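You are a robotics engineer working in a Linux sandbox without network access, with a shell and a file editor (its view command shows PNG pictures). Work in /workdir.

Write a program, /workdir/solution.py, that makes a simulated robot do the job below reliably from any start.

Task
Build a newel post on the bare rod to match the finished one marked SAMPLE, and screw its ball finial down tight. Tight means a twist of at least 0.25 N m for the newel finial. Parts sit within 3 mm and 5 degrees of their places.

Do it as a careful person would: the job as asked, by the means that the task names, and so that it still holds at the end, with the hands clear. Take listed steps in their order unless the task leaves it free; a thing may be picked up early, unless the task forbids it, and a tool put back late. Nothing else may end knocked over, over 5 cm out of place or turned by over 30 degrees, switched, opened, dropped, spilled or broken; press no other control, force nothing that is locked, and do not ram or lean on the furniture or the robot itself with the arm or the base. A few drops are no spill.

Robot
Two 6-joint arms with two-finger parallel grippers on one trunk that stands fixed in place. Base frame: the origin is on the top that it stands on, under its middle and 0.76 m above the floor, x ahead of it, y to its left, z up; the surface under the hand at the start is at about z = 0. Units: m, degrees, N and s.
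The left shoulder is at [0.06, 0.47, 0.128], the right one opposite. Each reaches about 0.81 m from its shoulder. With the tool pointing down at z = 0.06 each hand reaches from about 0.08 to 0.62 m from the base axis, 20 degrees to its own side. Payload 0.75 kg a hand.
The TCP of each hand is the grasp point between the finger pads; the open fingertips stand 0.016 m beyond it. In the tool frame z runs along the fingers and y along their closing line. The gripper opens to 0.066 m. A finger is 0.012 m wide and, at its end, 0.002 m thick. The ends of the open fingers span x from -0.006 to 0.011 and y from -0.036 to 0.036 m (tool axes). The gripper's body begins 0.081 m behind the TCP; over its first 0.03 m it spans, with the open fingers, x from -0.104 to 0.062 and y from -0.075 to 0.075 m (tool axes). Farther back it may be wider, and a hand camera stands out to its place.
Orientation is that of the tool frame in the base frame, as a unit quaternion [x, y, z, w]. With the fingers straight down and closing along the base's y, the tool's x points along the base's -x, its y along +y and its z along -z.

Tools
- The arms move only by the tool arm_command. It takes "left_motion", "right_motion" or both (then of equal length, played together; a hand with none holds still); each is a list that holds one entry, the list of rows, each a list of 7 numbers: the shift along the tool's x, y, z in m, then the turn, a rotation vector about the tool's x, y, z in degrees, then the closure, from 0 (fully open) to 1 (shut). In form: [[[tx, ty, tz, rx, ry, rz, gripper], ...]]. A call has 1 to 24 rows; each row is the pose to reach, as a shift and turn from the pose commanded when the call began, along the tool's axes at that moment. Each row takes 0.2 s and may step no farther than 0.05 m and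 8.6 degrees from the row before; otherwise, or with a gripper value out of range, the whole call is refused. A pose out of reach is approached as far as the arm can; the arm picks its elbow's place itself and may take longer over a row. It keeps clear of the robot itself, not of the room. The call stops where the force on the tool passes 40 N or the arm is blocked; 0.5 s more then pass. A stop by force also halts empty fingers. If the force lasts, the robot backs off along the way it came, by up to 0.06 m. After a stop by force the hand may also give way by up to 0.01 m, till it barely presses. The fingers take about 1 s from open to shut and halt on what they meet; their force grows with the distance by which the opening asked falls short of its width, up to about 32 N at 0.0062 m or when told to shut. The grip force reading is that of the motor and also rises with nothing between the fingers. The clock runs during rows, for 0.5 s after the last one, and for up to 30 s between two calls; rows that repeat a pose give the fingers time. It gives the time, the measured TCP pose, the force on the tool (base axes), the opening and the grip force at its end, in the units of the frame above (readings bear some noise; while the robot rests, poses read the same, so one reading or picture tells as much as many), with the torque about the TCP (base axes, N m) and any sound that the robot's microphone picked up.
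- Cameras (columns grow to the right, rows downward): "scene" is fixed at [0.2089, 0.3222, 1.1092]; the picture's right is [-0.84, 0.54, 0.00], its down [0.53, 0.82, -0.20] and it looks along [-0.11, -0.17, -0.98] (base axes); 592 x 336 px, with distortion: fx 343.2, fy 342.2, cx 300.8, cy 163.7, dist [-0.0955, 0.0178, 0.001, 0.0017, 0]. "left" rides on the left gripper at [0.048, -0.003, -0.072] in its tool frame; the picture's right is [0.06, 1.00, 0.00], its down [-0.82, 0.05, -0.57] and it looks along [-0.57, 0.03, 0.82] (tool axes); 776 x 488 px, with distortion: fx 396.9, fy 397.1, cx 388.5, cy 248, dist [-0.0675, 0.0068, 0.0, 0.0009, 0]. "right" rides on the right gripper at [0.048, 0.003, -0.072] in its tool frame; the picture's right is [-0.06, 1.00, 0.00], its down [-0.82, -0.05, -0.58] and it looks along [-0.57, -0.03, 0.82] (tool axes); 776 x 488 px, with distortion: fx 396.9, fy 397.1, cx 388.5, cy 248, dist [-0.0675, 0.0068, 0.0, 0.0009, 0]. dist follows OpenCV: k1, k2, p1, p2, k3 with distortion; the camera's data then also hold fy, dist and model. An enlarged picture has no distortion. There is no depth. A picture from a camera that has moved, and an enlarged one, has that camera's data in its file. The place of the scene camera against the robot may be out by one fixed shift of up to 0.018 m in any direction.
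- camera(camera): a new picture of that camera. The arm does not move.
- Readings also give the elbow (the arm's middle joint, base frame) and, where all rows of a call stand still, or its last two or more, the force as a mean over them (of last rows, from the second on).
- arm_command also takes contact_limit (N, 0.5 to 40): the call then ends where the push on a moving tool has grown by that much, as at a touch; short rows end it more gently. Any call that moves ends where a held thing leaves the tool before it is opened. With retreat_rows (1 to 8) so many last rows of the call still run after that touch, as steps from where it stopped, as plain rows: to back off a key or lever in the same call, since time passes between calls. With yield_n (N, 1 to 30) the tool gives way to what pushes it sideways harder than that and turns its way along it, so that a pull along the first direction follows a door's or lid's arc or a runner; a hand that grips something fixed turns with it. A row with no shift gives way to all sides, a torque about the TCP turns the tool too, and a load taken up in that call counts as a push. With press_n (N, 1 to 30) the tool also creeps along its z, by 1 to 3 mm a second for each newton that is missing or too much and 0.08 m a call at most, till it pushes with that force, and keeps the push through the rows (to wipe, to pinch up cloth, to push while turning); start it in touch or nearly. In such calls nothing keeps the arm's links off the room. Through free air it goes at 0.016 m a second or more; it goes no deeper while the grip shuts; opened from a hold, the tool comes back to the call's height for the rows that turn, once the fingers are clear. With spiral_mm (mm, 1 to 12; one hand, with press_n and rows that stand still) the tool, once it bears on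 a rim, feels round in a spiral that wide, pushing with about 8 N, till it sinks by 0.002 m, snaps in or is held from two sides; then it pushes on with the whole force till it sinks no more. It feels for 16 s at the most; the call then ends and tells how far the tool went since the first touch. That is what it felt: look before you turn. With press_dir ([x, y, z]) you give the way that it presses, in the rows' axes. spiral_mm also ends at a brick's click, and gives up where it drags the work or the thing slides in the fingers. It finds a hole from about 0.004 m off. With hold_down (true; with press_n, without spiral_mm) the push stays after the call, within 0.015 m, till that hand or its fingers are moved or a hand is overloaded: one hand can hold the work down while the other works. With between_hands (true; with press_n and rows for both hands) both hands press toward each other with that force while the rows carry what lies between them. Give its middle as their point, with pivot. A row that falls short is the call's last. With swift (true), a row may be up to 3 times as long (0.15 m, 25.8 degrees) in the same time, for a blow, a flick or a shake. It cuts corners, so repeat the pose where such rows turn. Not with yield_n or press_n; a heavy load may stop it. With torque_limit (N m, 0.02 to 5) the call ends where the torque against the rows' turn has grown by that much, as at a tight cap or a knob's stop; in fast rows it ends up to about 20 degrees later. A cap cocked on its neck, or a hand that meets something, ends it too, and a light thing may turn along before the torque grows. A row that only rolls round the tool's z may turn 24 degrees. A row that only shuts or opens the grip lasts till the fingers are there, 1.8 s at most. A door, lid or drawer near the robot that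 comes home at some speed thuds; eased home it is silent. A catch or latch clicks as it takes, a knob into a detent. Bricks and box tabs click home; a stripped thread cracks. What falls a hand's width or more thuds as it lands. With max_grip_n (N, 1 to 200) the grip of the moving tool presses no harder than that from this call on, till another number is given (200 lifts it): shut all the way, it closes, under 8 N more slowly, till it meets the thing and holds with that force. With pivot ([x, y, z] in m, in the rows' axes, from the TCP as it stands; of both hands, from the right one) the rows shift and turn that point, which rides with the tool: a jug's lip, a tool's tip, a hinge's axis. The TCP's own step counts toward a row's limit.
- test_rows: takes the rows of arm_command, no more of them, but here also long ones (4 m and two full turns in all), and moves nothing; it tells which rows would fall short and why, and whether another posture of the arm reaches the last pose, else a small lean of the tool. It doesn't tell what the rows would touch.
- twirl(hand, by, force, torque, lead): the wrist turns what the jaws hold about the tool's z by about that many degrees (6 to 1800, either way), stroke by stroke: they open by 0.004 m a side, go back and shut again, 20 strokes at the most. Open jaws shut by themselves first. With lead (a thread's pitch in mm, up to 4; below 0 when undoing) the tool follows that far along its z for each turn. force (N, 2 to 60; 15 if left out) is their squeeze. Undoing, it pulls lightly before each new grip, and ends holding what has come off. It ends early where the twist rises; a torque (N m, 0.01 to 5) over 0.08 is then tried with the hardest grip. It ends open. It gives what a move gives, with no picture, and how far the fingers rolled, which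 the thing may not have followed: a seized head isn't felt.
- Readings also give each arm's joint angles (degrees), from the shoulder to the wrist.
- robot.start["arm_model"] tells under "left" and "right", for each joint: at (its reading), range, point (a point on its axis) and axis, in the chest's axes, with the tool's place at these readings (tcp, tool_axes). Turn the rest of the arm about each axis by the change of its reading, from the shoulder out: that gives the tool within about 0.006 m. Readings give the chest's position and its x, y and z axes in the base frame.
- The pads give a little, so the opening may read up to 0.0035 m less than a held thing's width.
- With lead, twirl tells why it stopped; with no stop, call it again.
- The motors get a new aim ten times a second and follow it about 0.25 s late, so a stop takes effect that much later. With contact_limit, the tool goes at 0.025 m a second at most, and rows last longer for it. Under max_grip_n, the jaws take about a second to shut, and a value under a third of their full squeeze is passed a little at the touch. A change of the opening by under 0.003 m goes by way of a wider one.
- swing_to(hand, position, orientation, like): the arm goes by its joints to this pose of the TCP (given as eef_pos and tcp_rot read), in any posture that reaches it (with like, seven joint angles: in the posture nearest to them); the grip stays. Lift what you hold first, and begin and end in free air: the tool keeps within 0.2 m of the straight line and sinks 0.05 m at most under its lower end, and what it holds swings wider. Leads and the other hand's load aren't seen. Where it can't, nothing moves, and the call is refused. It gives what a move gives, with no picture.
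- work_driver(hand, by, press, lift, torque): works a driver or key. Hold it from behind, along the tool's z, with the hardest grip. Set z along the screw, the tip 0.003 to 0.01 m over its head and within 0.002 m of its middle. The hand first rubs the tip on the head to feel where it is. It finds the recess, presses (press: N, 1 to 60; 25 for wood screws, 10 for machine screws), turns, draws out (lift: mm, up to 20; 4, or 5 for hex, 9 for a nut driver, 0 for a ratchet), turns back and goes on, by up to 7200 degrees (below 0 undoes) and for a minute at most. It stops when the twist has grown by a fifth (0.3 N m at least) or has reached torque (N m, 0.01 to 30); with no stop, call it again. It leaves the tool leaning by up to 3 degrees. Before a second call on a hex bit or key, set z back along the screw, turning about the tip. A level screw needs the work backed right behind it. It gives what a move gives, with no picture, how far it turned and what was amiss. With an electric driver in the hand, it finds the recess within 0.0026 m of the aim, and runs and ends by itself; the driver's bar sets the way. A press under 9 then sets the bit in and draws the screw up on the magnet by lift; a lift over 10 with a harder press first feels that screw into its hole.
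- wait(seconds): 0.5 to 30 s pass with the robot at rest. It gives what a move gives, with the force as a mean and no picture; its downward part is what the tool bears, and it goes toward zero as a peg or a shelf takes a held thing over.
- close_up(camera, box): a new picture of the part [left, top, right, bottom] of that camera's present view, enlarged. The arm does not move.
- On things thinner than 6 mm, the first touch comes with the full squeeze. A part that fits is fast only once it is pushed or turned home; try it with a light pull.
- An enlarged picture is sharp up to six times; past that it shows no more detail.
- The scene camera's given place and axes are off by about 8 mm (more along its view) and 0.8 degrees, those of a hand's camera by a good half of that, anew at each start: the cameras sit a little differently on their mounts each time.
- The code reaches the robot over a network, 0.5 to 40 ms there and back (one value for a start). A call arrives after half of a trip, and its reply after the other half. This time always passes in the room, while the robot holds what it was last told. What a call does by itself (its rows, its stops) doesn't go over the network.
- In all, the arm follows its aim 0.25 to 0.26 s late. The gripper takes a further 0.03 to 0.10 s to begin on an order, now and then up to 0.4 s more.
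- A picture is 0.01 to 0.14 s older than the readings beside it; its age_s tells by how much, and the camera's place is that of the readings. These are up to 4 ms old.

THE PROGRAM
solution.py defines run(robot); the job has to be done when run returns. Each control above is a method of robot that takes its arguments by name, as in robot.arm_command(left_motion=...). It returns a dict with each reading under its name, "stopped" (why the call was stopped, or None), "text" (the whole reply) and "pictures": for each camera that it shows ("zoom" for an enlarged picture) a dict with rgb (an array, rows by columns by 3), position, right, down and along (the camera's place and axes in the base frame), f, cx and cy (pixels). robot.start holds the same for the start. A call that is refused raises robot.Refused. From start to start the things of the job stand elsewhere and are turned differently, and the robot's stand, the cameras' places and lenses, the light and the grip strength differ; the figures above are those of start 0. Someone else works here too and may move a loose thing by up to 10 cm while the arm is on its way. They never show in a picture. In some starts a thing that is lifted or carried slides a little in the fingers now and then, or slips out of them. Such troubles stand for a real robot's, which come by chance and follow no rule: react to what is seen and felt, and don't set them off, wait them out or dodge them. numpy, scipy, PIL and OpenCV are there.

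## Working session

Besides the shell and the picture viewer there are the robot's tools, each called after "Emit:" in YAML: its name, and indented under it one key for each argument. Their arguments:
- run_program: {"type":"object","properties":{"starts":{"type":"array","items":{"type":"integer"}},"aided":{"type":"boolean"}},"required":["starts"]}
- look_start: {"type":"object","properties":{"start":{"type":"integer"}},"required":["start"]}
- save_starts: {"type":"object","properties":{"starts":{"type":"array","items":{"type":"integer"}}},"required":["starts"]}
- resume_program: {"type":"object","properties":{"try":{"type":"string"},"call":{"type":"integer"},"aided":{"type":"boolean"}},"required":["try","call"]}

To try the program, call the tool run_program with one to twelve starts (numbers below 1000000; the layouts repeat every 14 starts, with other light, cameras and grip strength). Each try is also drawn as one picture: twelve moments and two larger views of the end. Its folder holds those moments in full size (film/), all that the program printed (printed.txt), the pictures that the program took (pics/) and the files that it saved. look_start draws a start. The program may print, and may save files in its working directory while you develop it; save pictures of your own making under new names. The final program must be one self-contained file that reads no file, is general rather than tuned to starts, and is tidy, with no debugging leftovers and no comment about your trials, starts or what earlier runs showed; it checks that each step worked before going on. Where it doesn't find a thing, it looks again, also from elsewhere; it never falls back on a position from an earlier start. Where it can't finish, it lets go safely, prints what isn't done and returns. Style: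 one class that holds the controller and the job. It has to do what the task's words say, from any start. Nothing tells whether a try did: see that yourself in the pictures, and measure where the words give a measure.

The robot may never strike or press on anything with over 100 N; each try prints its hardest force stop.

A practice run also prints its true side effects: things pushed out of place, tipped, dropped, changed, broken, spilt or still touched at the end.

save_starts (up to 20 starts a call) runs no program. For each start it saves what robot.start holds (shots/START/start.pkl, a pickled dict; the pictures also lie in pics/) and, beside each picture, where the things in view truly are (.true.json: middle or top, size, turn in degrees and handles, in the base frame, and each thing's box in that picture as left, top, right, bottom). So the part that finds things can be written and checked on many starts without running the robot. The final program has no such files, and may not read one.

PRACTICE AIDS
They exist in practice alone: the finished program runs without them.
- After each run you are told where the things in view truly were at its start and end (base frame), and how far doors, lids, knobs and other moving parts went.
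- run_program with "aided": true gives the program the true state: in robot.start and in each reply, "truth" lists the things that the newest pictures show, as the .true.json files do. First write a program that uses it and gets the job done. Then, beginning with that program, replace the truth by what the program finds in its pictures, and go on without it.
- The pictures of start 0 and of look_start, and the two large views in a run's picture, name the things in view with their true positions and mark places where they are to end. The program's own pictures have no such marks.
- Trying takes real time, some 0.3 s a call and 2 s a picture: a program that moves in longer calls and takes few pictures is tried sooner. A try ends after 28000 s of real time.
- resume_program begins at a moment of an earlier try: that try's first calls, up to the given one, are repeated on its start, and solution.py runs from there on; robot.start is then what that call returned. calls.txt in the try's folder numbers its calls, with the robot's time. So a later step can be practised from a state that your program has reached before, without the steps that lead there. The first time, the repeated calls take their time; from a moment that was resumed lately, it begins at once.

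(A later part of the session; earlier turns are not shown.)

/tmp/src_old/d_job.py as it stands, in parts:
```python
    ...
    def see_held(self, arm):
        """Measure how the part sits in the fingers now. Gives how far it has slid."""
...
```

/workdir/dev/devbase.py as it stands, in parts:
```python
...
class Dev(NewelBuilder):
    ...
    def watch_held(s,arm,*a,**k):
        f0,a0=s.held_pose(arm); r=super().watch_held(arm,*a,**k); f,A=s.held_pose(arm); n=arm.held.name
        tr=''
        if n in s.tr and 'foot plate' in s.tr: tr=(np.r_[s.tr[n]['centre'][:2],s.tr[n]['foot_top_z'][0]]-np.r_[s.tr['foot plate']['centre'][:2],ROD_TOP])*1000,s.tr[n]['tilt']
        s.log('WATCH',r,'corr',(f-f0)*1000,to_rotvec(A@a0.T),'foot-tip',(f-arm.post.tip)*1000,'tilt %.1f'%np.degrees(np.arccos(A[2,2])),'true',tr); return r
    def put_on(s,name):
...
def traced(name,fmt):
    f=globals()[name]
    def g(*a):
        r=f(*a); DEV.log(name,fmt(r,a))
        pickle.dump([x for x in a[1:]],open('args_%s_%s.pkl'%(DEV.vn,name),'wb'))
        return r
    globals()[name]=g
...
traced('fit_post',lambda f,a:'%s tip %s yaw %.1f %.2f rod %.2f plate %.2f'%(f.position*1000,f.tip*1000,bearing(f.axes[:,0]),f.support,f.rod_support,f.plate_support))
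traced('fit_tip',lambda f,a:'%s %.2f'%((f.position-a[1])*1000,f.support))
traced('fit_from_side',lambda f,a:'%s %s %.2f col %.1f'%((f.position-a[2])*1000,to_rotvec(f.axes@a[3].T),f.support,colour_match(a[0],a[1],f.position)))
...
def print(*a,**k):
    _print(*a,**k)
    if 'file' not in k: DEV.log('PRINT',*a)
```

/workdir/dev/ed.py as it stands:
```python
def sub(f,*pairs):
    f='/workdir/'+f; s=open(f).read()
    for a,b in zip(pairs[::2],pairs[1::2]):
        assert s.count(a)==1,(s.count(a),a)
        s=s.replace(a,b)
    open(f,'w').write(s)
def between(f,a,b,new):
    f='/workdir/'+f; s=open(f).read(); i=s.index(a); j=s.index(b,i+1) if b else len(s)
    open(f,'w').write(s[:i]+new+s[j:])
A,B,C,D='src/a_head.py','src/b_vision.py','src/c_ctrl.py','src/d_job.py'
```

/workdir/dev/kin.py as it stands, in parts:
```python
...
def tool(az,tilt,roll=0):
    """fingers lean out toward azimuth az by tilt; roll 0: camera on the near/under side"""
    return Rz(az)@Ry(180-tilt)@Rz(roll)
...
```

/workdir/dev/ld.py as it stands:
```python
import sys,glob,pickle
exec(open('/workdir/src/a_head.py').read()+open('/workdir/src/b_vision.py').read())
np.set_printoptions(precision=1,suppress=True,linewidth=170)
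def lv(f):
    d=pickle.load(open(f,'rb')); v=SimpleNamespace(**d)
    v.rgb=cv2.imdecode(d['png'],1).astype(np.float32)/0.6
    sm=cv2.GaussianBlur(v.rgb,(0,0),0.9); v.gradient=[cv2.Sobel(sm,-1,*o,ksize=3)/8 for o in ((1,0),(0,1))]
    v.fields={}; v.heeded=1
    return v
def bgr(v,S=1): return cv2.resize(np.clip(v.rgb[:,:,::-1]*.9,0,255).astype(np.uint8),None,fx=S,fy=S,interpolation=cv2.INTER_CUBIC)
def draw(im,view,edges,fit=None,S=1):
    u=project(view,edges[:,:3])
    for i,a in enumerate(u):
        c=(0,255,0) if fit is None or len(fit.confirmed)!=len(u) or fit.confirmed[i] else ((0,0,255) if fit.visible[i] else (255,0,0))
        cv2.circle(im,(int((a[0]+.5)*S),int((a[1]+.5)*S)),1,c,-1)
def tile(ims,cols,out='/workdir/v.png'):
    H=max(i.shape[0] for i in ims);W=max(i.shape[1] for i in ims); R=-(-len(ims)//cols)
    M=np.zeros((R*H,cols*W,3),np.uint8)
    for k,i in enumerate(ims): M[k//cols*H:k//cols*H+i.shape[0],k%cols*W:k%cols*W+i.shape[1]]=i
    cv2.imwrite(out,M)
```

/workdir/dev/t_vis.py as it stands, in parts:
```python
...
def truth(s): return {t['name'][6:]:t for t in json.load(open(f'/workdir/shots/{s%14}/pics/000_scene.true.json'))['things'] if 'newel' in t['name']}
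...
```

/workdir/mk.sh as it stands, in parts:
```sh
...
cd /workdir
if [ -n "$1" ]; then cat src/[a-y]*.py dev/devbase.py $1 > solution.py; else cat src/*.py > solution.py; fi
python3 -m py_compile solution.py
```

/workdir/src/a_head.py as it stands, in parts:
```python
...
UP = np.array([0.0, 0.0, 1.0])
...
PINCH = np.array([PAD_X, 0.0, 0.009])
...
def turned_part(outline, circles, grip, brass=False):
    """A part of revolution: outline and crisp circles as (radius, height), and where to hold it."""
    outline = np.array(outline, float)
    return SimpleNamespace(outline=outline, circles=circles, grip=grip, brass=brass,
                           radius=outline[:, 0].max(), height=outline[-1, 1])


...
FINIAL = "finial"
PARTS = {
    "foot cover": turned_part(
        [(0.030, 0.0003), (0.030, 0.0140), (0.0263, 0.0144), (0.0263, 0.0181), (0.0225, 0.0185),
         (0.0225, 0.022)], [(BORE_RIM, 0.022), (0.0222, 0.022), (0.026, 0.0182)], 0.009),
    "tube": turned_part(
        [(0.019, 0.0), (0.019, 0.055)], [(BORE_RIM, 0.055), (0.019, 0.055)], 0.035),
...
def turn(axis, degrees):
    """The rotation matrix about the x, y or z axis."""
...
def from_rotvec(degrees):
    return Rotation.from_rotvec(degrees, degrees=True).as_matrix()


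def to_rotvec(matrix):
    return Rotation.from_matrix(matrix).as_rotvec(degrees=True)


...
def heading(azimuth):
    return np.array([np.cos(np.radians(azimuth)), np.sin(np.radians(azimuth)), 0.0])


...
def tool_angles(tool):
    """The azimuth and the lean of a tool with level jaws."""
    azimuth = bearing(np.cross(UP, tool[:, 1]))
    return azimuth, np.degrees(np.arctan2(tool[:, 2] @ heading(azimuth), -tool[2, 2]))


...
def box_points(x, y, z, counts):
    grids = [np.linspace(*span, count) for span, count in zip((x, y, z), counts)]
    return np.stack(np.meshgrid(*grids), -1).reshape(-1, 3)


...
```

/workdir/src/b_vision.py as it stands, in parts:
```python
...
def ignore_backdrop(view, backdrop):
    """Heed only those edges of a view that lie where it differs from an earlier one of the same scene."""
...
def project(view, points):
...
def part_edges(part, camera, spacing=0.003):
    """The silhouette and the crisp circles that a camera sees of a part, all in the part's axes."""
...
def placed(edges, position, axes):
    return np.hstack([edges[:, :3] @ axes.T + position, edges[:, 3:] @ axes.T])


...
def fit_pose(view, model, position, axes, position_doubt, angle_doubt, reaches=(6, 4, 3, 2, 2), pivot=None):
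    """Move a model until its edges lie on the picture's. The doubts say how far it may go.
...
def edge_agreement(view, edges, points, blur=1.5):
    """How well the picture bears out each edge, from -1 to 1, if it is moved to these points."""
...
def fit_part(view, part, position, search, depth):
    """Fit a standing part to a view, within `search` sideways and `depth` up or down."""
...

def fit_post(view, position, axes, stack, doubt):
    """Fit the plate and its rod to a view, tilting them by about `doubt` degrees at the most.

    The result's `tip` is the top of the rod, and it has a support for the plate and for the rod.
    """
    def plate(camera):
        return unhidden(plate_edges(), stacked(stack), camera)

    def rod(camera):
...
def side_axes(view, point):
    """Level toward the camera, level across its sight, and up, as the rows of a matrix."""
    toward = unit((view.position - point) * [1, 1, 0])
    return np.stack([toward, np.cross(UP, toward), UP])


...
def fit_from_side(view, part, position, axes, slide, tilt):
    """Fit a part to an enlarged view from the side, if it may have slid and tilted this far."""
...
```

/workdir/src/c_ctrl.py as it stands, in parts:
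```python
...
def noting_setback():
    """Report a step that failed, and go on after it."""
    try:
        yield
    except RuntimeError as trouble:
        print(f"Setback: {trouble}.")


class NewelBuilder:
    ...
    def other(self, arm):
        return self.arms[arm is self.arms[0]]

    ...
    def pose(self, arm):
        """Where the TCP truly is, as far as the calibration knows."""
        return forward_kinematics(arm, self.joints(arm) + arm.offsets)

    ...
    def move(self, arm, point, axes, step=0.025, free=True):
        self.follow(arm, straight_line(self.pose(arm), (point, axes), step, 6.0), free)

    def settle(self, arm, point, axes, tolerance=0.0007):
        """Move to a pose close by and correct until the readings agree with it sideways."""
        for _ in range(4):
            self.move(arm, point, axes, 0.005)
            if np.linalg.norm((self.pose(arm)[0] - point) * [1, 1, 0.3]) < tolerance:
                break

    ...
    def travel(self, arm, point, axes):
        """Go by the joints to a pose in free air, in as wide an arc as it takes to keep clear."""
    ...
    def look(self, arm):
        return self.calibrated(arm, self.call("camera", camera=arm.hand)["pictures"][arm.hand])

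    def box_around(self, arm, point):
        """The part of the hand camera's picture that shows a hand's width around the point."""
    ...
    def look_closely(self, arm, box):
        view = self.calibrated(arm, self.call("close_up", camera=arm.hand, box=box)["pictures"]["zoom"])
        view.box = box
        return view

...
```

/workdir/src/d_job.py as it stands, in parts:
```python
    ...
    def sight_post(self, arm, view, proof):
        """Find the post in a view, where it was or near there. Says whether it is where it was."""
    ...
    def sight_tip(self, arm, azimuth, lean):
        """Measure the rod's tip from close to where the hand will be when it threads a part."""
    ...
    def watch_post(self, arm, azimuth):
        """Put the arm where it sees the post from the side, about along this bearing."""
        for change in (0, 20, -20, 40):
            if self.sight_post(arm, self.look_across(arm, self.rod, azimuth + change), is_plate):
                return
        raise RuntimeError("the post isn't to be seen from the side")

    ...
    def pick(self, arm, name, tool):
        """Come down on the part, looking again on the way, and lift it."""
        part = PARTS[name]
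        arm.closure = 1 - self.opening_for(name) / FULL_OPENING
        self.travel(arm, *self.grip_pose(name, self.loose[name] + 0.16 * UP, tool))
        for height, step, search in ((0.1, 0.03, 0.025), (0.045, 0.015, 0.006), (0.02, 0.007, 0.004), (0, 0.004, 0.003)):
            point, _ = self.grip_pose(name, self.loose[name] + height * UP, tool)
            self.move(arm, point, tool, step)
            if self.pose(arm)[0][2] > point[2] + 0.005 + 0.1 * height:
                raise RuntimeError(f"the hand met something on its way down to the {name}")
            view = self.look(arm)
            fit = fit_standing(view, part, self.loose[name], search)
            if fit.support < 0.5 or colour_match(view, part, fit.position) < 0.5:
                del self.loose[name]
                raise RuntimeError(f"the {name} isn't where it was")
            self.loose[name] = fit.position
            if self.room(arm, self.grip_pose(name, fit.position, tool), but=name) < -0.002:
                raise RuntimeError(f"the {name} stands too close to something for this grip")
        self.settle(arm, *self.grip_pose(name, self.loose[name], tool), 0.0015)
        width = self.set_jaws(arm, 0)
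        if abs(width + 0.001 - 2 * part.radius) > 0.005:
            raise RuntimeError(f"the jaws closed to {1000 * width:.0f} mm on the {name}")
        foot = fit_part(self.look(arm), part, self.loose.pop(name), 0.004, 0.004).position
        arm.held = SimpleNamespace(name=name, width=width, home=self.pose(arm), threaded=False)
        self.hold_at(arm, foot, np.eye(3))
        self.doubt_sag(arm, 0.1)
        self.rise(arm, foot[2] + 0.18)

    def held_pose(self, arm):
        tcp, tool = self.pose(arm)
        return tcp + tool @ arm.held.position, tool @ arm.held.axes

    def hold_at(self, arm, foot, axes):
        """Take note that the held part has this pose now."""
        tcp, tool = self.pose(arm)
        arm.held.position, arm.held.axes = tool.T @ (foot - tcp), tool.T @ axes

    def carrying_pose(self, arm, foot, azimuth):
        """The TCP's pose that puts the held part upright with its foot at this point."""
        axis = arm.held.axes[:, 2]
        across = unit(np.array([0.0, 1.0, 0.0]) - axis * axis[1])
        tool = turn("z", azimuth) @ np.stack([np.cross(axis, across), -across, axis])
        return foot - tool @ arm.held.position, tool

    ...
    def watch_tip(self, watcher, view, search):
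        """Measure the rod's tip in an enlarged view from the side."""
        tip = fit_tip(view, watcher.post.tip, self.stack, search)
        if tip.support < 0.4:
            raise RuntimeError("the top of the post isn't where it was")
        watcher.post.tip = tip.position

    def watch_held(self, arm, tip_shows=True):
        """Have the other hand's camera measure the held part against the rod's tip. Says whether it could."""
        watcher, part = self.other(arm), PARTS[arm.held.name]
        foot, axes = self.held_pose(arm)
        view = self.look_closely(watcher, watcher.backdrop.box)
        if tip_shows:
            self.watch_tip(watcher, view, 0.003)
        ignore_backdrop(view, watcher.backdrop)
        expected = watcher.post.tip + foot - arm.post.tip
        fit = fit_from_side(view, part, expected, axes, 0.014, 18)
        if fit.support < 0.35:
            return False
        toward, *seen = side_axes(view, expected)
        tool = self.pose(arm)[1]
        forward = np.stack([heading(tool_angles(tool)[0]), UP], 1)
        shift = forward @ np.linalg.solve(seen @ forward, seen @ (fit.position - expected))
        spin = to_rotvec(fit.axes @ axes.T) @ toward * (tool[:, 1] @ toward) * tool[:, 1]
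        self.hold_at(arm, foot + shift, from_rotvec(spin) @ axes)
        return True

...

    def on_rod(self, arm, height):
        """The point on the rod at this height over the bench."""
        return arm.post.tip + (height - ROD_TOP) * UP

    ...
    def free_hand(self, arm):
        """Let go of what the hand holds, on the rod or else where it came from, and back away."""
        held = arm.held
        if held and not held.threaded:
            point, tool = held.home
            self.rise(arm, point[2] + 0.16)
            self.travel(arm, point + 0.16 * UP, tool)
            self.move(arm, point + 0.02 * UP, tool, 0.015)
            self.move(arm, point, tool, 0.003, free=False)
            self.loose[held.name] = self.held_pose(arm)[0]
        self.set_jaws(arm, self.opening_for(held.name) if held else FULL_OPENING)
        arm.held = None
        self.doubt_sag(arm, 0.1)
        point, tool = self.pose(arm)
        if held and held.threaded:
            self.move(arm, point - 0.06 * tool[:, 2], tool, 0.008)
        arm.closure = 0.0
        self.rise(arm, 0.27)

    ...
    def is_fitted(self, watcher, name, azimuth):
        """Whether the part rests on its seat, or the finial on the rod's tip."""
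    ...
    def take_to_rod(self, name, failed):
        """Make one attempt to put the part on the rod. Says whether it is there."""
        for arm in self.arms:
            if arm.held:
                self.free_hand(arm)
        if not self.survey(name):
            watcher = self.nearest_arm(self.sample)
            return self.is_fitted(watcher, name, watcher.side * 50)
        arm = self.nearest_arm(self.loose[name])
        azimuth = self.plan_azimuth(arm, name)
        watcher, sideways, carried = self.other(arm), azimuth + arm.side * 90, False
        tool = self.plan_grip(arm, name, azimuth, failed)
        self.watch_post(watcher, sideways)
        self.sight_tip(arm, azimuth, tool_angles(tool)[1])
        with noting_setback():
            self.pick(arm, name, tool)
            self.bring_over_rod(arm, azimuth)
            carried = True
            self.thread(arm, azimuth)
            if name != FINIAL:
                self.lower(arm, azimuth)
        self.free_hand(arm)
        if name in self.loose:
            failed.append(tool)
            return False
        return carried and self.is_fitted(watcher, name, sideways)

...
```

View /workdir/v.png

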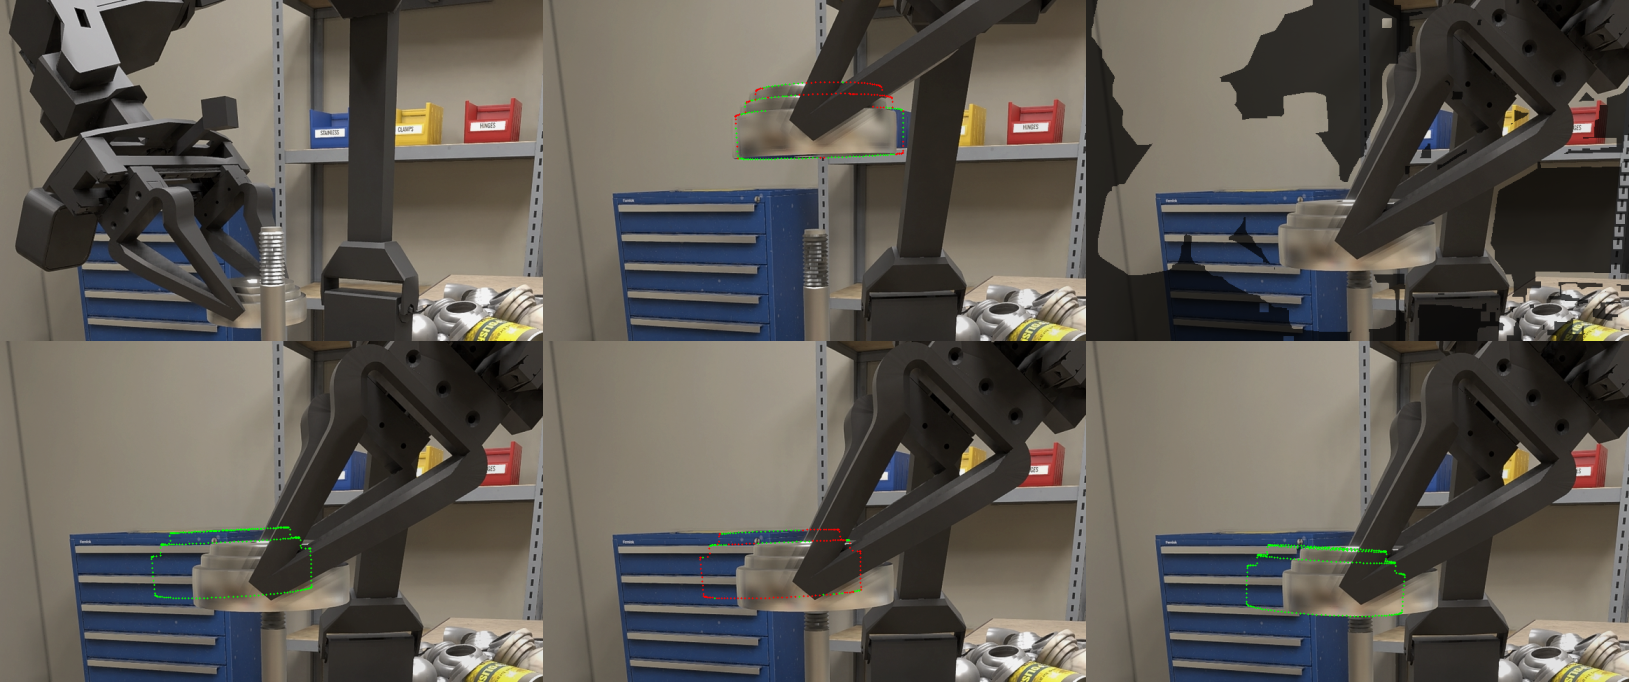

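```bash
cd /workdir && cat > /tmp/v1.py <<'E'
exec(open('/workdir/dev/ld.py').read())
ims=[]
for R in ('/workdir/runs/025_start5/','/workdir/runs/025_start0/'):
  fs=sorted(glob.glob(R+'view_*_watch_post.pkl'))
  for f in [f for f in fs if 'is_fitted' not in f and 'tighten' not in f][:7:2]:
    v=lv(f); c=project(v,np.array([*v.truth['foot plate']['centre'][:2],.257])).astype(int); y=max(c[1]-100,0)
    ims.append(cv2.resize(bgr(v)[y:y+200,c[0]-140:c[0]+140][::-1,::-1],(336,240)))
tile(ims,4)
E
python3 /tmp/v1.py
```

```text
(no output)
```

View /workdir/v.png

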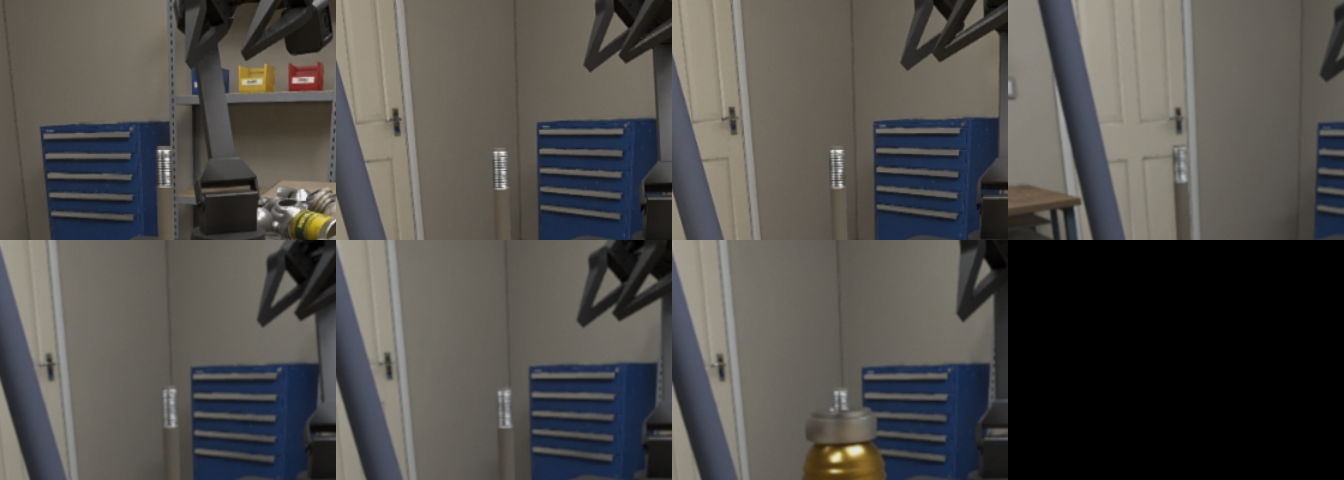

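```bash
cd /workdir && cat > /tmp/t1.py <<'E'
exec(open('/workdir/dev/ld.py').read())
import re,collections
G=collections.defaultdict(list)
for R in sorted(glob.glob('/workdir/runs/02[0145]_*')):
    L=open(R+'/dev.log').read().split('\n')
    for l in L:
        m=re.match(r'(\d+) pick>set_jaws',l)
        if not m: continue
        f=glob.glob(R+'/view_%03d_pick.pkl'%(int(m[1])+1))
        if not f: continue
        v=lv(f[0]); p=v.tool[0]+v.tool[1]@PINCH
        name=min((n for n in PARTS if n in v.truth and v.truth[n]['centre'][2]<.07),key=lambda n:np.linalg.norm(np.array(v.truth[n]['centre'][:2])-p[:2]))
        part=PARTS[name]; f0=fit_part(v,part,p-part.grip*UP,.012,.008)
        f1=fit_pose(v,lambda c:part_edges(part,c),f0.position,f0.axes,.002,3,(5,3,2),part.height*UP)
        az=tool_angles(v.tool[1])[0]; B=turn('z',az)
        G[name].append('%s %s sup %.2f %.2f tilt(side,fwd) %s pinch-foot %s true %d'%(R[-10:],m[1],f0.support,f1.support,(to_rotvec(f1.axes)@B)[:2],(p-f0.position)@B*1000,v.truth[name]['tilt']))
for n in G: print(n); print('\n'.join(G[n]))
E
python3 /tmp/t1.py
```

```text
foot cover
020_start1 41 sup 0.55 0.70 tilt(side,fwd) [-2.6  2.2] pinch-foot [1.2 0.1 8. ] true 0
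020_start2 43 sup 0.65 0.78 tilt(side,fwd) [1.2 1.9] pinch-foot [ 0.7 -0.1 10.2] true 0
024_start3 44 sup 0.67 0.69 tilt(side,fwd) [ 1.2 -0.8] pinch-foot [-0.2 -0.1 12.1] true 0
024_start3 71 sup 0.67 0.68 tilt(side,fwd) [ 0.6 -1.9] pinch-foot [-0.2  0.  10.7] true 0
024_start5 41 sup 0.63 0.64 tilt(side,fwd) [ 0.7 -0.8] pinch-foot [ 0.8 -0.  10.8] true 0
025_start0 39 sup 0.67 0.66 tilt(side,fwd) [-0.3 -0. ] pinch-foot [ 0.6  0.1 11.4] true 0
025_start5 41 sup 0.63 0.62 tilt(side,fwd) [ 1.1 -0.9] pinch-foot [ 0.5 -0.  11.9] true 0
tube
020_start1 117 sup 0.81 0.85 tilt(side,fwd) [ 0.9 -0.9] pinch-foot [-0.5  0.  36.2] true 0
020_start2 93 sup 0.72 0.78 tilt(side,fwd) [-0.3 -1.7] pinch-foot [ 1.   0.2 34.5] true 0
020_start2 121 sup 0.75 0.73 tilt(side,fwd) [-0.  -0.2] pinch-foot [-0.5  0.2 34.3] true 0
024_start3 142 sup 0.68 0.69 tilt(side,fwd) [-0.5  0.5] pinch-foot [ 0.2  0.  36. ] true 0
024_start3 164 sup 0.64 0.70 tilt(side,fwd) [-0.7  0.6] pinch-foot [-0.3  0.1 34.7] true 1
024_start5 87 sup 0.87 0.86 tilt(side,fwd) [-0.3  0.2] pinch-foot [ 0.7  0.1 34.6] true 0
025_start0 86 sup 0.86 0.86 tilt(side,fwd) [-1.  -0.2] pinch-foot [-0.2  0.2 36.7] true 0
025_start5 117 sup 0.75 0.76 tilt(side,fwd) [-0.2  0.3] pinch-foot [-0.1  0.3 34.2] true 0
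collar
020_start1 215 sup 0.93 0.91 tilt(side,fwd) [0.3 1. ] pinch-foot [ 0.2  0.  10.6] true 0
020_start2 195 sup 0.89 0.89 tilt(side,fwd) [0.1 1.1] pinch-foot [ 0.8  0.  11.6] true 0
020_start2 284 sup 0.85 0.84 tilt(side,fwd) [0.2 0.1] pinch-foot [-0.7  0.  12.2] true 0
024_start3 206 sup 0.82 0.87 tilt(side,fwd) [0.1 1.8] pinch-foot [-0.4  0.1 10.4] true 0
024_start5 130 sup 0.79 0.89 tilt(side,fwd) [-0.3  2.7] pinch-foot [ 1.6  0.1 10.1] true 0
025_start0 130 sup 0.94 0.90 tilt(side,fwd) [0.2 1.8] pinch-foot [-0.9  0.1 10.5] true 0
025_start5 163 sup 0.83 0.90 tilt(side,fwd) [-0.1  2.8] pinch-foot [-0.4  0.1 11.7] true 0
urn
020_start1 260 sup 0.79 0.81 tilt(side,fwd) [ 0.  -0.9] pinch-foot [-0.6  0.2 34.6] true 0
020_start2 330 sup 0.88 0.46 tilt(side,fwd) [-0.  -0.5] pinch-foot [-0.1  0.  37.5] true 0
024_start3 251 sup 0.88 0.90 tilt(side,fwd) [ 0.6 -0.3] pinch-foot [ 1.1 -0.2 37.3] true 0
024_start5 174 sup 0.82 0.83 tilt(side,fwd) [0.2 0.1] pinch-foot [-0.7 -0.2 36.7] true 0
025_start0 175 sup 0.84 0.87 tilt(side,fwd) [ 0.5 -0.7] pinch-foot [ 0.3  0.  39.2] true 0
025_start5 208 sup 0.82 0.86 tilt(side,fwd) [-0.9  0.5] pinch-foot [-0.5 -0.1 36.4] true 0
bead
021_start1 302 sup 0.75 0.87 tilt(side,fwd) [ 0.  -1.2] pinch-foot [-0.   0.1 24.4] true 0
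024_start3 292 sup 0.89 0.89 tilt(side,fwd) [-0.1 -0.8] pinch-foot [ 0.3 -0.  25. ] true 0
024_start5 221 sup 0.84 0.91 tilt(side,fwd) [0.1 0. ] pinch-foot [-0.2 -0.1 22.6] true 0
025_start0 215 sup 0.82 0.89 tilt(side,fwd) [-0.2 -0.9] pinch-foot [-1.   0.1 21.2] true 0
025_start5 248 sup 0.78 0.86 tilt(side,fwd) [0.5 0.1] pinch-foot [ 0.2 -0.1 23.2] true 0
neck ring
021_start1 340 sup 0.86 0.87 tilt(side,fwd) [-0.2  1.6] pinch-foot [-0.1  0.  12.4] true 0
024_start3 332 sup 0.80 0.81 tilt(side,fwd) [0.5 2.6] pinch-foot [ 0.3  0.  12.7] true 0
024_start5 259 sup 0.77 0.77 tilt(side,fwd) [-0.2  1.9] pinch-foot [ 0.   0.  12.6] true 0
025_start0 253 sup 0.81 0.75 tilt(side,fwd) [-0.4  1.4] pinch-foot [-0.3  0.1 12.5] true 0
025_start5 285 sup 0.73 0.71 tilt(side,fwd) [-2.7  1. ] pinch-foot [ 0.6  0.  11.2] true 0
finial
021_start1 379 sup 0.80 0.80 tilt(side,fwd) [-0.1 -0.1] pinch-foot [ 0.2 -0.1 36.6] true 0
024_start3 371 sup 0.93 0.90 tilt(side,fwd) [ 0.3 -0.1] pinch-foot [-0.7  0.1 36.4] true 0
024_start5 296 sup 0.76 0.78 tilt(side,fwd) [0.2 0.3] pinch-foot [ 0.5 -0.1 36.8] true 0
025_start0 291 sup 0.82 0.82 tilt(side,fwd) [0.2 0.1] pinch-foot [ 0.2 -0.1 35.5] true 0
```

```bash
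cd /workdir && cat > /tmp/p3.py <<'E'
exec(open('/workdir/dev/ed.py').read())
sub(B,'''def fit_post(view, position, axes, stack, doubt):''','''def fit_held(view, part, foot):
    """Fit a part that was upright in the fingers, and may have slid and tilted since."""
    upright = fit_part(view, part, foot, 0.012, 0.008)
    edges = placed(part_edges(part, view.position - upright.position, 0.002), upright.position, np.eye(3))
    tilts = box_points((-16, 16), (-16, 16), (0, 0), (33, 33, 1))
    guesses = []
    for pivot in (part.grip * UP, part.height * UP):
        arms = edges[:, :3] - upright.position - pivot
        scores = edge_agreement(view, edges, edges[:, :3] + arms @ (from_rotvec(-tilts) - np.eye(3))).mean(1)
        scores -= 0.004 * np.linalg.norm(tilts, axis=1)
        guesses.append((scores.max(), from_rotvec(tilts[scores.argmax()]), pivot))
    _, axes, pivot = max(guesses, key=lambda guess: guess[0])
    tilted = fit_pose(view, lambda camera: part_edges(part, camera), upright.position + pivot - axes @ pivot, axes,
                      0.002, (1, 1, 0.01), (3, 2, 2), pivot)
    return tilted if tilted.support > upright.support + 0.05 else upright


def fit_post(view, position, axes, stack, doubt):''')
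between(D,'    def watch_held(self, arm','    def on_rod(','''    def see_held(self, arm):
        """Check with the hand's own camera whether the held part has slid in the fingers."""
        foot = self.held_pose(arm)[0]
        fit = fit_held(self.look(arm), PARTS[arm.held.name], foot)
        if fit.support < 0.4:
            raise RuntimeError(f"the {arm.held.name} has turned in the fingers")
        if np.linalg.norm((fit.position - foot) * [1, 1, 0.5]) > 0.002:
            self.hold_at(arm, fit.position, fit.axes)

    def watch_held(self, arm, tip_shows=True):
        """Have the other hand's camera measure the held part against the rod's tip. Says whether it could."""
        self.see_held(arm)
        watcher, part = self.other(arm), PARTS[arm.held.name]
        foot, axes = self.held_pose(arm)
        view = self.look_closely(watcher, watcher.backdrop.box)
        if tip_shows:
            self.watch_tip(watcher, view, 0.003)
        ignore_backdrop(view, watcher.backdrop)
        expected = watcher.post.tip + foot - arm.post.tip
        fit = fit_from_side(view, part, expected, axes, 0.0045, 6)
        if fit.support < 0.35:
            return False
        toward, *seen = side_axes(view, expected)
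        tool = self.pose(arm)[1]
        tilted = from_rotvec(to_rotvec(fit.axes @ axes.T) @ toward * (tool[:, 1] @ toward) * tool[:, 1]) @ axes
        swing = (axes - tilted) @ (part.grip * UP)
        self.hold_at(arm, foot + swing, tilted)
        forward = np.stack([heading(tool_angles(tool)[0]), UP], 1)
        arm.post.tip = arm.post.tip - forward @ np.linalg.solve(seen @ forward, seen @ (fit.position - expected - swing))
        return True

    def sight_for_threading(self, arm, azimuth, lean):
        """Have both hands find the rod's tip: the other one from the side, where it stays, and this one from above."""
        watcher = self.other(arm)
        self.watch_post(watcher, azimuth + arm.side * 90)
        watcher.backdrop = self.look_closely(watcher, self.box_around(watcher, watcher.post.tip + 0.02 * UP))
        self.watch_tip(watcher, watcher.backdrop, 0.008)
        self.sight_tip(arm, azimuth, lean)
        if np.linalg.norm((arm.post.position - watcher.post.position)[:2]) > 0.025:
            raise RuntimeError("the plate isn't where it was")

    def bring_over_rod(self, arm, azimuth):
        """Carry the held part to just over the rod, under the eyes of the other hand."""
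        watcher, before = self.other(arm), self.other(arm).post
        self.travel(arm, *self.carrying_pose(arm, arm.post.tip + 0.04 * UP, azimuth))
        if (not self.sight_post(watcher, self.look(watcher), is_plate)
                or np.linalg.norm(watcher.post.position - before.position) > 0.012):
            raise RuntimeError("the plate isn't where it was")
        watcher.post = before
        self.move(arm, *self.carrying_pose(arm, arm.post.tip + 0.025 * UP, azimuth), 0.005)
        self.watch_held(arm)

    def thread(self, arm, azimuth):
        """Feel the held part onto the rod's tip."""
        def over_tip(height):
            return self.carrying_pose(arm, arm.post.tip + nudge * heading(azimuth + 90) + height * UP, azimuth)

        entry, push = (0.0015, 0.008) if arm.held.name == FINIAL else (0.008, 0.013)
        for nudge in (0, 0.002, -0.002, 0.004, -0.004):
            self.move(arm, *over_tip(0.012), 0.005)
            self.watch_held(arm)
            self.settle(arm, *over_tip(0.005))
            self.move(arm, *over_tip(-push), 0.002, free=False)
            seen = self.watch_held(arm, tip_shows=False)
            foot, axes = self.held_pose(arm)
            beside, depth = np.linalg.norm((arm.post.tip - foot)[:2]), (arm.post.tip - foot)[2]
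            if depth > entry and beside < 0.006 and axes[2, 2] > np.cos(np.radians(7)) and (seen or arm.held.name != FINIAL):
                arm.held.threaded, arm.post.tip = True, foot + depth * UP
                return
            self.move(arm, self.pose(arm)[0] + (depth + 0.016) * UP, self.pose(arm)[1], 0.005)
        raise RuntimeError(f"the {arm.held.name} didn't go onto the rod")

''')
sub(D,'''        self.watch_post(watcher, sideways)
        self.sight_tip(arm, azimuth, tool_angles(tool)[1])
        with noting_setback():''','''        self.sight_for_threading(arm, azimuth, tool_angles(tool)[1])
        carried = False
        with noting_setback():''','''        watcher, sideways, carried = self.other(arm), azimuth + arm.side * 90, False
''','','''return carried and self.is_fitted(watcher, name, sideways)''','''return carried and self.is_fitted(self.other(arm), name, azimuth + arm.side * 90)''',
'''home=self.pose(arm), threaded=False)''','''home=(foot, tool_angles(tool)[0]), threaded=False)''',
'''            point, tool = held.home
''','''            point, tool = self.carrying_pose(arm, *held.home)
''','''            self.loose[held.name] = self.held_pose(arm)[0]''','''            self.loose[held.name] = held.home[0]''')
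sub('dev/devbase.py',"f0,a0=s.held_pose(arm); r=super()","t0=arm.post.tip.copy(); f0,a0=s.held_pose(arm); r=super()","'corr',(f-f0)*1000,","'corr',(f-f0)*1000,'tip',(arm.post.tip-t0)*1000,",
"traced('fit_tip'","traced('fit_held',lambda f,a:'%s %s %.2f'%((f.position-a[2])*1000,to_rotvec(f.axes),f.support))\ntraced('fit_tip'")
E
python3 /tmp/p3.py; cat > /tmp/t2.py <<'E'
exec(open('/workdir/dev/ld.py').read())
import re,collections,time
G=collections.defaultdict(list); rng=np.random.default_rng(0)
for R in sorted(glob.glob('/workdir/runs/02[45]_*')):
    for l in open(R+'/dev.log'):
        m=re.match(r'(\d+) pick>set_jaws',l)
        if not m: continue
        v=lv(glob.glob(R+'/view_%03d_pick.pkl'%(int(m[1])+1))[0]); p=v.tool[0]+v.tool[1]@PINCH
        name=min((n for n in PARTS if n in v.truth and v.truth[n]['centre'][2]<.07),key=lambda n:np.linalg.norm(np.array(v.truth[n]['centre'][:2])-p[:2]))
        part=PARTS[name]; f0=fit_part(v,part,p-part.grip*UP,.004,.004); o=[]
        for tilt in ((0,0,0),(4,0,0),(-7,8,0)):
            # turn the camera about the pinch: the part then looks tilted
            w=SimpleNamespace(**vars(v)); T=from_rotvec(tilt); c=f0.position+part.grip*UP; d=rng.uniform(-1,1,3)*.006
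            w.position=c+d+T@(v.position-c); w.axes=T@v.axes; true=c+d-T@(part.grip*UP); t=time.time()
            f=fit_held(w,part,f0.position); o.append('%s %s %.2f'%((f.position-true)*1000,to_rotvec(f.axes@T.T)[:2],f.support))
        G[name].append(' | '.join(o)+' %.1fs'%(time.time()-t))
for n in G: print(n); print('\n'.join(G[n]))
E
python3 /tmp/t2.py | tr -s ' '
```

```text
foot cover
[ 0.5 0. -1.1] [ 0.1 -0.5] 0.67 | [ 1.2 -0.5 0.1] [-1.3 -3.1] 0.73 | [ 3.1 2.2 -1.7] [ 6.8 -8.1] 0.59 0.5s
[ 0.1 0. -0.1] [ 0. -0.2] 0.66 | [-0.1 -1.4 0. ] [-3.7 0.2] 0.72 | [ 0.5 0.3 -0.9] [ 1.1 -1.7] 0.69 0.5s
[ 0. -0. -0.] [ 0. -0.1] 0.64 | [ 0.1 -1.5 -0.9] [-3.9 0.1] 0.66 | [2.5 2.8 0.8] [ 6.9 -8.1] 0.50 0.5s
[-0. 0. 0.1] [-0.1 0. ] 0.66 | [-0.6 -2.2 2.3] [-6.1 0.5] 0.62 | [-0.9 1.3 3.2] [1.7 2.2] 0.75 0.5s
[ 0.4 -0.2 -1.2] [ 0. -0.2] 0.57 | [ 0.2 -1.5 -1.1] [-3.8 0.1] 0.63 | [2.5 2.7 0.6] [ 6.8 -8. ] 0.51 0.4s
tube
[-0. -0. -0.] [ 0.2 -0.2] 0.67 | [-2.6 -4.6 -0.1] [-4.6 2.5] 0.77 | [ 2.5 2. -0.1] [ 2.6 -3. ] 0.50 0.3s
[0.1 0.5 0.1] [ 0.9 -0.3] 0.69 | [-3.1 -6.2 0.2] [-6.5 2.9] 0.68 | [8.1 6.7 1.8] [ 6.8 -7.7] 0.44 0.4s
[-0. 0. -0.] [ 0.2 -0. ] 0.83 | [-0.3 0.1 -0. ] [0.4 0.3] 0.87 | [ 7.2 6.3 -0.1] [ 7. -7.8] 0.41 0.3s
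[-0. -0. -0.] [0. 0.1] 0.86 | [-0.6 -4.4 -0.1] [-4.5 0.7] 0.73 | [ 7. 6.2 -0.6] [ 7.1 -8. ] 0.42 0.3s
[ 0. -0. 0.] [ 0.2 -0. ] 0.76 | [-0. 0.1 -0. ] [0.4 0.1] 0.77 | [7.9 6.7 0.8] [ 7.1 -7.9] 0.44 0.3s
collar
[ 0. -0. -0.] [-0.2 0.2] 0.81 | [-0.4 -0.3 0.4] [-1.5 1.8] 0.85 | [-0.2 1.1 0.9] [3.6 1.1] 0.77 0.4s
[-0.4 -0.3 0.3] [-1.3 2.2] 0.88 | [ 0. -0.9 0.7] [-3.9 0. ] 0.87 | [ 3.6 -0.3 -13.1] [ 7. -8.] 0.61 0.3s
[-0. 0. 0.] [-0.1 0.2] 0.94 | [-0.5 -0.2 0.4] [-0.8 2.1] 0.89 | [-0.1 0. 0.1] [-0. 0.9] 0.93 0.3s
[-0.4 -0.2 0.4] [-1.3 2.4] 0.90 | [ 0. -1. 0.8] [-3.9 0. ] 0.85 | [ 4.4 0.4 -9.5] [ 7.1 -8. ] 0.56 0.2s
urn
[0. 0. 0.] [-0.2 -0.2] 0.88 | [-0.2 -3.6 -0.2] [-3.7 -0. ] 0.72 | [-0.5 -0.5 0.1] [-0.7 0.4] 0.86 0.4s
[ 0. -0. -0.] [ 0.1 -0.1] 0.84 | [-0.2 -4.1 -0.6] [-3.7 -0. ] 0.65 | [ -5.2 -12.2 -9.7] [ 7.1 -8.1] 0.32 0.4s
[0. 0. 0.] [-0.1 0. ] 0.85 | [ 0.3 -0.6 -0.1] [-0.7 -0.2] 0.85 | [0.9 2.7 0.4] [ 2.3 -0.7] 0.79 0.4s
[-0. -0. 0.] [ 0.2 -0. ] 0.82 | [-0.9 -1.1 -0.3] [-0.8 0.8] 0.79 | [8.1 7.1 0. ] [ 7. -8.] 0.45 0.3s
bead
[0.2 0. 0.2] [-0.3 0.1] 0.89 | [-0.6 -0.5 -0.3] [-0.9 1. ] 0.90 | [-0.1 -0.1 0.1] [-0.5 0.5] 0.90 0.4s
[-0. 0. 0.] [-0. 0.] 0.83 | [-1.2 -0.7 -0.5] [-0.9 1.3] 0.77 | [ 1.9 2.5 -5.7] [ 6.9 -8.1] 0.55 0.4s
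[-0.4 -0.1 0.3] [-0.3 0.9] 0.92 | [-0.9 -0.5 -0.1] [-0.7 1.4] 0.82 | [-0.4 -0.1 0.3] [-0.3 0.9] 0.92 0.4s
[0. 0. 0.] [ 0.1 -0.3] 0.76 | [-1.2 -0.6 -0.1] [-0.7 1.1] 0.78 | [ 1.8 3.2 -5.2] [ 7.1 -7.9] 0.50 0.3s
neck ring
[-0.1 -0. -0.5] [ 0.1 -0.1] 0.74 | [0.6 0.5 0.7] [ 1.6 -2.1] 0.81 | [2.9 2.8 2.8] [ 6.9 -8. ] 0.71 0.3s
[ 0. -0. -0.] [ 0.2 -0.3] 0.78 | [-3.3 -1.8 -7.9] [-4.1 0.1] 0.57 | [1.7 2. 2.7] [ 5.5 -2.5] 0.70 0.4s
[-0. -0. -0.1] [ 0.1 -0. ] 0.82 | [ -2.9 -1.1 -10.5] [-4. -0.] 0.68 | [-0.8 -0.7 -4.7] [ 2.9 -7.1] 0.72 0.3s
[-0. -0. -0.2] [ 0.2 -0.2] 0.75 | [0.4 0.2 0.1] [ 1.1 -1.7] 0.78 | [1.4 1.8 2.2] [ 5. -1.9] 0.69 0.3s
finial
[0. 0. 0.] [-0. -0.] 0.93 | [ 0. -2.5 -0.1] [-4. -0.] 0.92 | [ 5. 4.3 -0.6] [ 7. -8.] 0.91 0.2s
[-0. 0. -0.] [ 0. -0.] 0.76 | [-0. -2.5 -0.1] [-4. -0.] 0.75 | [ 4.3 5.8 -0.6] [ 9.3 -7. ] 0.82 0.3s
[-0. -0. -0.] [ 0. -0.] 0.82 | [-0. -2.5 -0.1] [-4. -0.] 0.86 | [ 4.9 4.3 -0.6] [ 7. -8.] 0.88 0.2s
```

```bash
cd /workdir && cat > /tmp/p4.py <<'E'
exec(open('/workdir/dev/ed.py').read())
between(B,'def fit_held(','def fit_post(','''def fit_crown(view, part, crown):
    """Fit the top face of a part, or its ball, to a view from above, however the rest of it is tilted."""
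    if part.circles:
        radius = part.outline[-1, 0]
        part = turned_part([(radius, part.height - 0.0001), (radius, part.height)], part.circles, part.height)
    fit = fit_part(view, part, crown - part.crown * UP, 0.012, 0.008)
    fit.position = fit.position + part.crown * fit.axes[:, 2]
    return fit


''')
sub(A,'''    """A part of revolution: outline and crisp circles as (radius, height), and where to hold it."""''','''    """A part of revolution: outline and crisp circles as (radius, height), and where to hold it.

    Its crown is the height of the point that shows best from above.
    """''','''                           radius=outline[:, 0].max(), height=outline[-1, 1])''','''                           radius=outline[:, 0].max(), height=outline[-1, 1],
                           crown=outline[-1, 1] if circles else grip)''')
E
python3 /tmp/p4.py; cat > /tmp/t2.py <<'E'
exec(open('/workdir/dev/ld.py').read())
import re,collections,time
G=collections.defaultdict(list); rng=np.random.default_rng(0)
for R in sorted(glob.glob('/workdir/runs/02[0145]_*')):
    for l in open(R+'/dev.log'):
        m=re.match(r'(\d+) pick>set_jaws',l)
        if not m: continue
        f=glob.glob(R+'/view_%03d_pick.pkl'%(int(m[1])+1))
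        if not f: continue
        v=lv(f[0]); p=v.tool[0]+v.tool[1]@PINCH
        name=min((n for n in PARTS if n in v.truth and v.truth[n]['centre'][2]<.07),key=lambda n:np.linalg.norm(np.array(v.truth[n]['centre'][:2])-p[:2]))
        part=PARTS[name]; f0=fit_part(v,part,p-part.grip*UP,.004,.004); o=[]
        for tilt in ((0,0,0),(4,0,0),(-7,8,0)):
            w=SimpleNamespace(**vars(v)); T=from_rotvec(tilt); c=f0.position+part.grip*UP; d=rng.uniform(-1,1,3)*.006
            w.position=c+d+T@(v.position-c); w.axes=T@v.axes; true=c+d+T@((part.crown-part.grip)*UP); t=time.time()
            f=fit_crown(w,part,f0.position+part.crown*UP); o.append('%s %.2f'%((f.position-true)*1000,f.support))
        G[name].append(' | '.join(o))
for n in G: print(n); print('\n'.join(G[n]))
E
python3 /tmp/t2.py | tr -s ' '
```

```text
foot cover
[-0. 0.1 0.1] 0.77 | [-0.2 0.3 0.9] 0.78 | [-0.3 0.2 1. ] 0.62
[ 0.1 0. -0.1] 0.83 | [0.1 0.2 0.1] 0.78 | [-0.1 -0.1 -0.4] 0.69
[ 0.1 -0.1 -0.1] 0.83 | [0.1 0. 0.3] 0.78 | [-0.1 -0.4 -1.5] 0.65
[-0. -0. -0.1] 0.84 | [-0.1 0.1 0.1] 0.83 | [-0.1 -0.1 -0.3] 0.73
[-0.1 -0. 0. ] 0.80 | [ 0.2 -0. -1. ] 0.76 | [-0.1 -0.3 -0.8] 0.56
[-0.5 0.3 3.1] 0.75 | [-0.5 0.2 3.2] 0.83 | [-0.2 0.5 3.2] 0.67
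[-0.1 -0. 0.2] 0.82 | [ 0.2 -0. -0.9] 0.76 | [-0.5 0.1 0.9] 0.56
tube
[-0.3 -0.1 -0.1] 0.97 | [-0.5 0.2 -0.4] 0.74 | [0.4 0.4 0.1] 0.55
[0.6 0.6 0.2] 0.73 | [ 0.3 0.8 -0.3] 0.74 | [1.3 1.2 2.8] 0.55
[ 0.1 -0.1 0.1] 0.80 | [-0.2 0.1 -0.6] 0.73 | [0.9 0.6 2.9] 0.55
[-0.2 -0.2 -0.1] 0.73 | [-0.2 -0.1 0.3] 0.66 | [0.7 0.4 2.8] 0.54
[-0.2 -0.3 -0.1] 0.66 | [ 0.2 -0.1 1.3] 0.67 | [0.8 0.3 2.9] 0.53
[-0. -0.2 -0. ] 0.95 | [-0.1 -0.2 -0.2] 0.73 | [0.6 0.2 0.1] 0.50
[ 0.1 -0. 0.1] 0.97 | [ 0.1 -0. 0.4] 0.79 | [1.1 0.8 3.2] 0.56
[-0. -0.2 -0. ] 0.85 | [-0.1 -0.2 0.1] 0.65 | [ 0.4 -0.1 1.9] 0.49
collar
[-0. -0. 0.4] 0.99 | [-0.1 0. 1.1] 0.92 | [-0.1 -0. 0.8] 0.82
[ 0. -0. 0.3] 0.98 | [-0. 0. 1.] 0.95 | [-0.1 -0. 0.6] 0.82
[-0.3 -0. 1.2] 0.94 | [-0.3 -0. 1.6] 0.86 | [-0.1 0.1 2. ] 0.80
[-0. 0.1 0.3] 0.92 | [-0.1 -0.1 1.5] 0.91 | [-0.1 0. 1.3] 0.79
[0.1 0.1 0.9] 0.93 | [0. 0.1 0.9] 0.98 | [ 0.3 0. -0.7] 0.71
[0.1 0. 0.2] 0.98 | [-0. 0. 1.1] 0.93 | [ 0.1 -0.1 -0.9] 0.81
[ 0.3 0.1 -0.2] 0.90 | [0. 0.1 0.8] 0.96 | [ 0.4 -0. -0.8] 0.72
urn
[0.3 0.2 0.2] 0.96 | [ 0.2 0.1 -0.3] 0.82 | [ 0. -0. 0.7] 0.47
[0.1 0.1 0.1] 0.99 | [ 0.1 0.1 -0. ] 0.88 | [0.6 0.8 2.4] 0.52
[-0.2 0.2 0.1] 1.00 | [-0.2 0.2 -0. ] 0.84 | [-0.2 0.4 1.1] 0.48
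[-0.1 -0.1 0.1] 0.98 | [-0.2 -0.2 -0.4] 0.77 | [-0.5 -0.4 0.6] 0.48
[0.1 0.2 0.2] 0.96 | [ 0. 0.2 -0. ] 0.87 | [0.6 1. 1.9] 0.51
[-0. -0.2 0.1] 0.99 | [-0.2 -0.3 -0.5] 0.78 | [-0.4 -0.4 0.7] 0.47
bead
[0.2 0.2 0.1] 0.67 | [ 0.1 0.3 -0.2] 0.69 | [2.7 1.5 4.4] 0.63
[ 0.2 0.2 -0.2] 0.70 | [ 0. 0.2 -0.8] 0.73 | [1.9 1.5 3.5] 0.55
[-0.1 -0.1 -0.4] 0.73 | [-0.3 -0.1 -0.8] 0.72 | [-0.6 -0.4 0.1] 0.52
[ 0.2 0.1 -0.3] 0.70 | [ 0.1 0.1 -0.6] 0.70 | [2. 1.9 4.2] 0.59
[-0.4 -0.1 -0.3] 0.75 | [-0.5 -0.1 -0.6] 0.73 | [-0.9 -0.6 0. ] 0.54
neck ring
[-0.1 -0.1 0.1] 0.91 | [-0. -0.1 0.6] 0.87 | [1. 0.6 3.2] 0.82
[0. 0. 0.3] 0.92 | [-0. 0.1 0.6] 0.85 | [0.6 0.8 2.7] 0.75
[0.4 0.1 2. ] 0.82 | [-0.1 -0.1 0.4] 0.86 | [0.9 0.4 2.5] 0.71
[0.5 0.3 2. ] 0.86 | [0.5 0.2 2.6] 0.89 | [-1.4 -1.4 -1.9] 0.64
[0.3 0.1 1.7] 0.86 | [-0.1 -0.1 0.2] 0.84 | [0.7 0.3 1.8] 0.66
finial
[0. 0. 0.] 0.80 | [0. 0. 0.] 0.79 | [-1.3 -2.1 -2.5] 0.65
[-0. 0. -0.] 0.93 | [0. 0. 0.] 0.92 | [-0. -0. 0.] 0.89
[-0. -0. -0.] 0.76 | [-5.7 -2. 0.6] 0.38 | [ 0. -0. -0.1] 0.78
[-0. -0. -0.] 0.82 | [-0. -0. -0.] 0.86 | [-0. 0. 0.] 0.88
```

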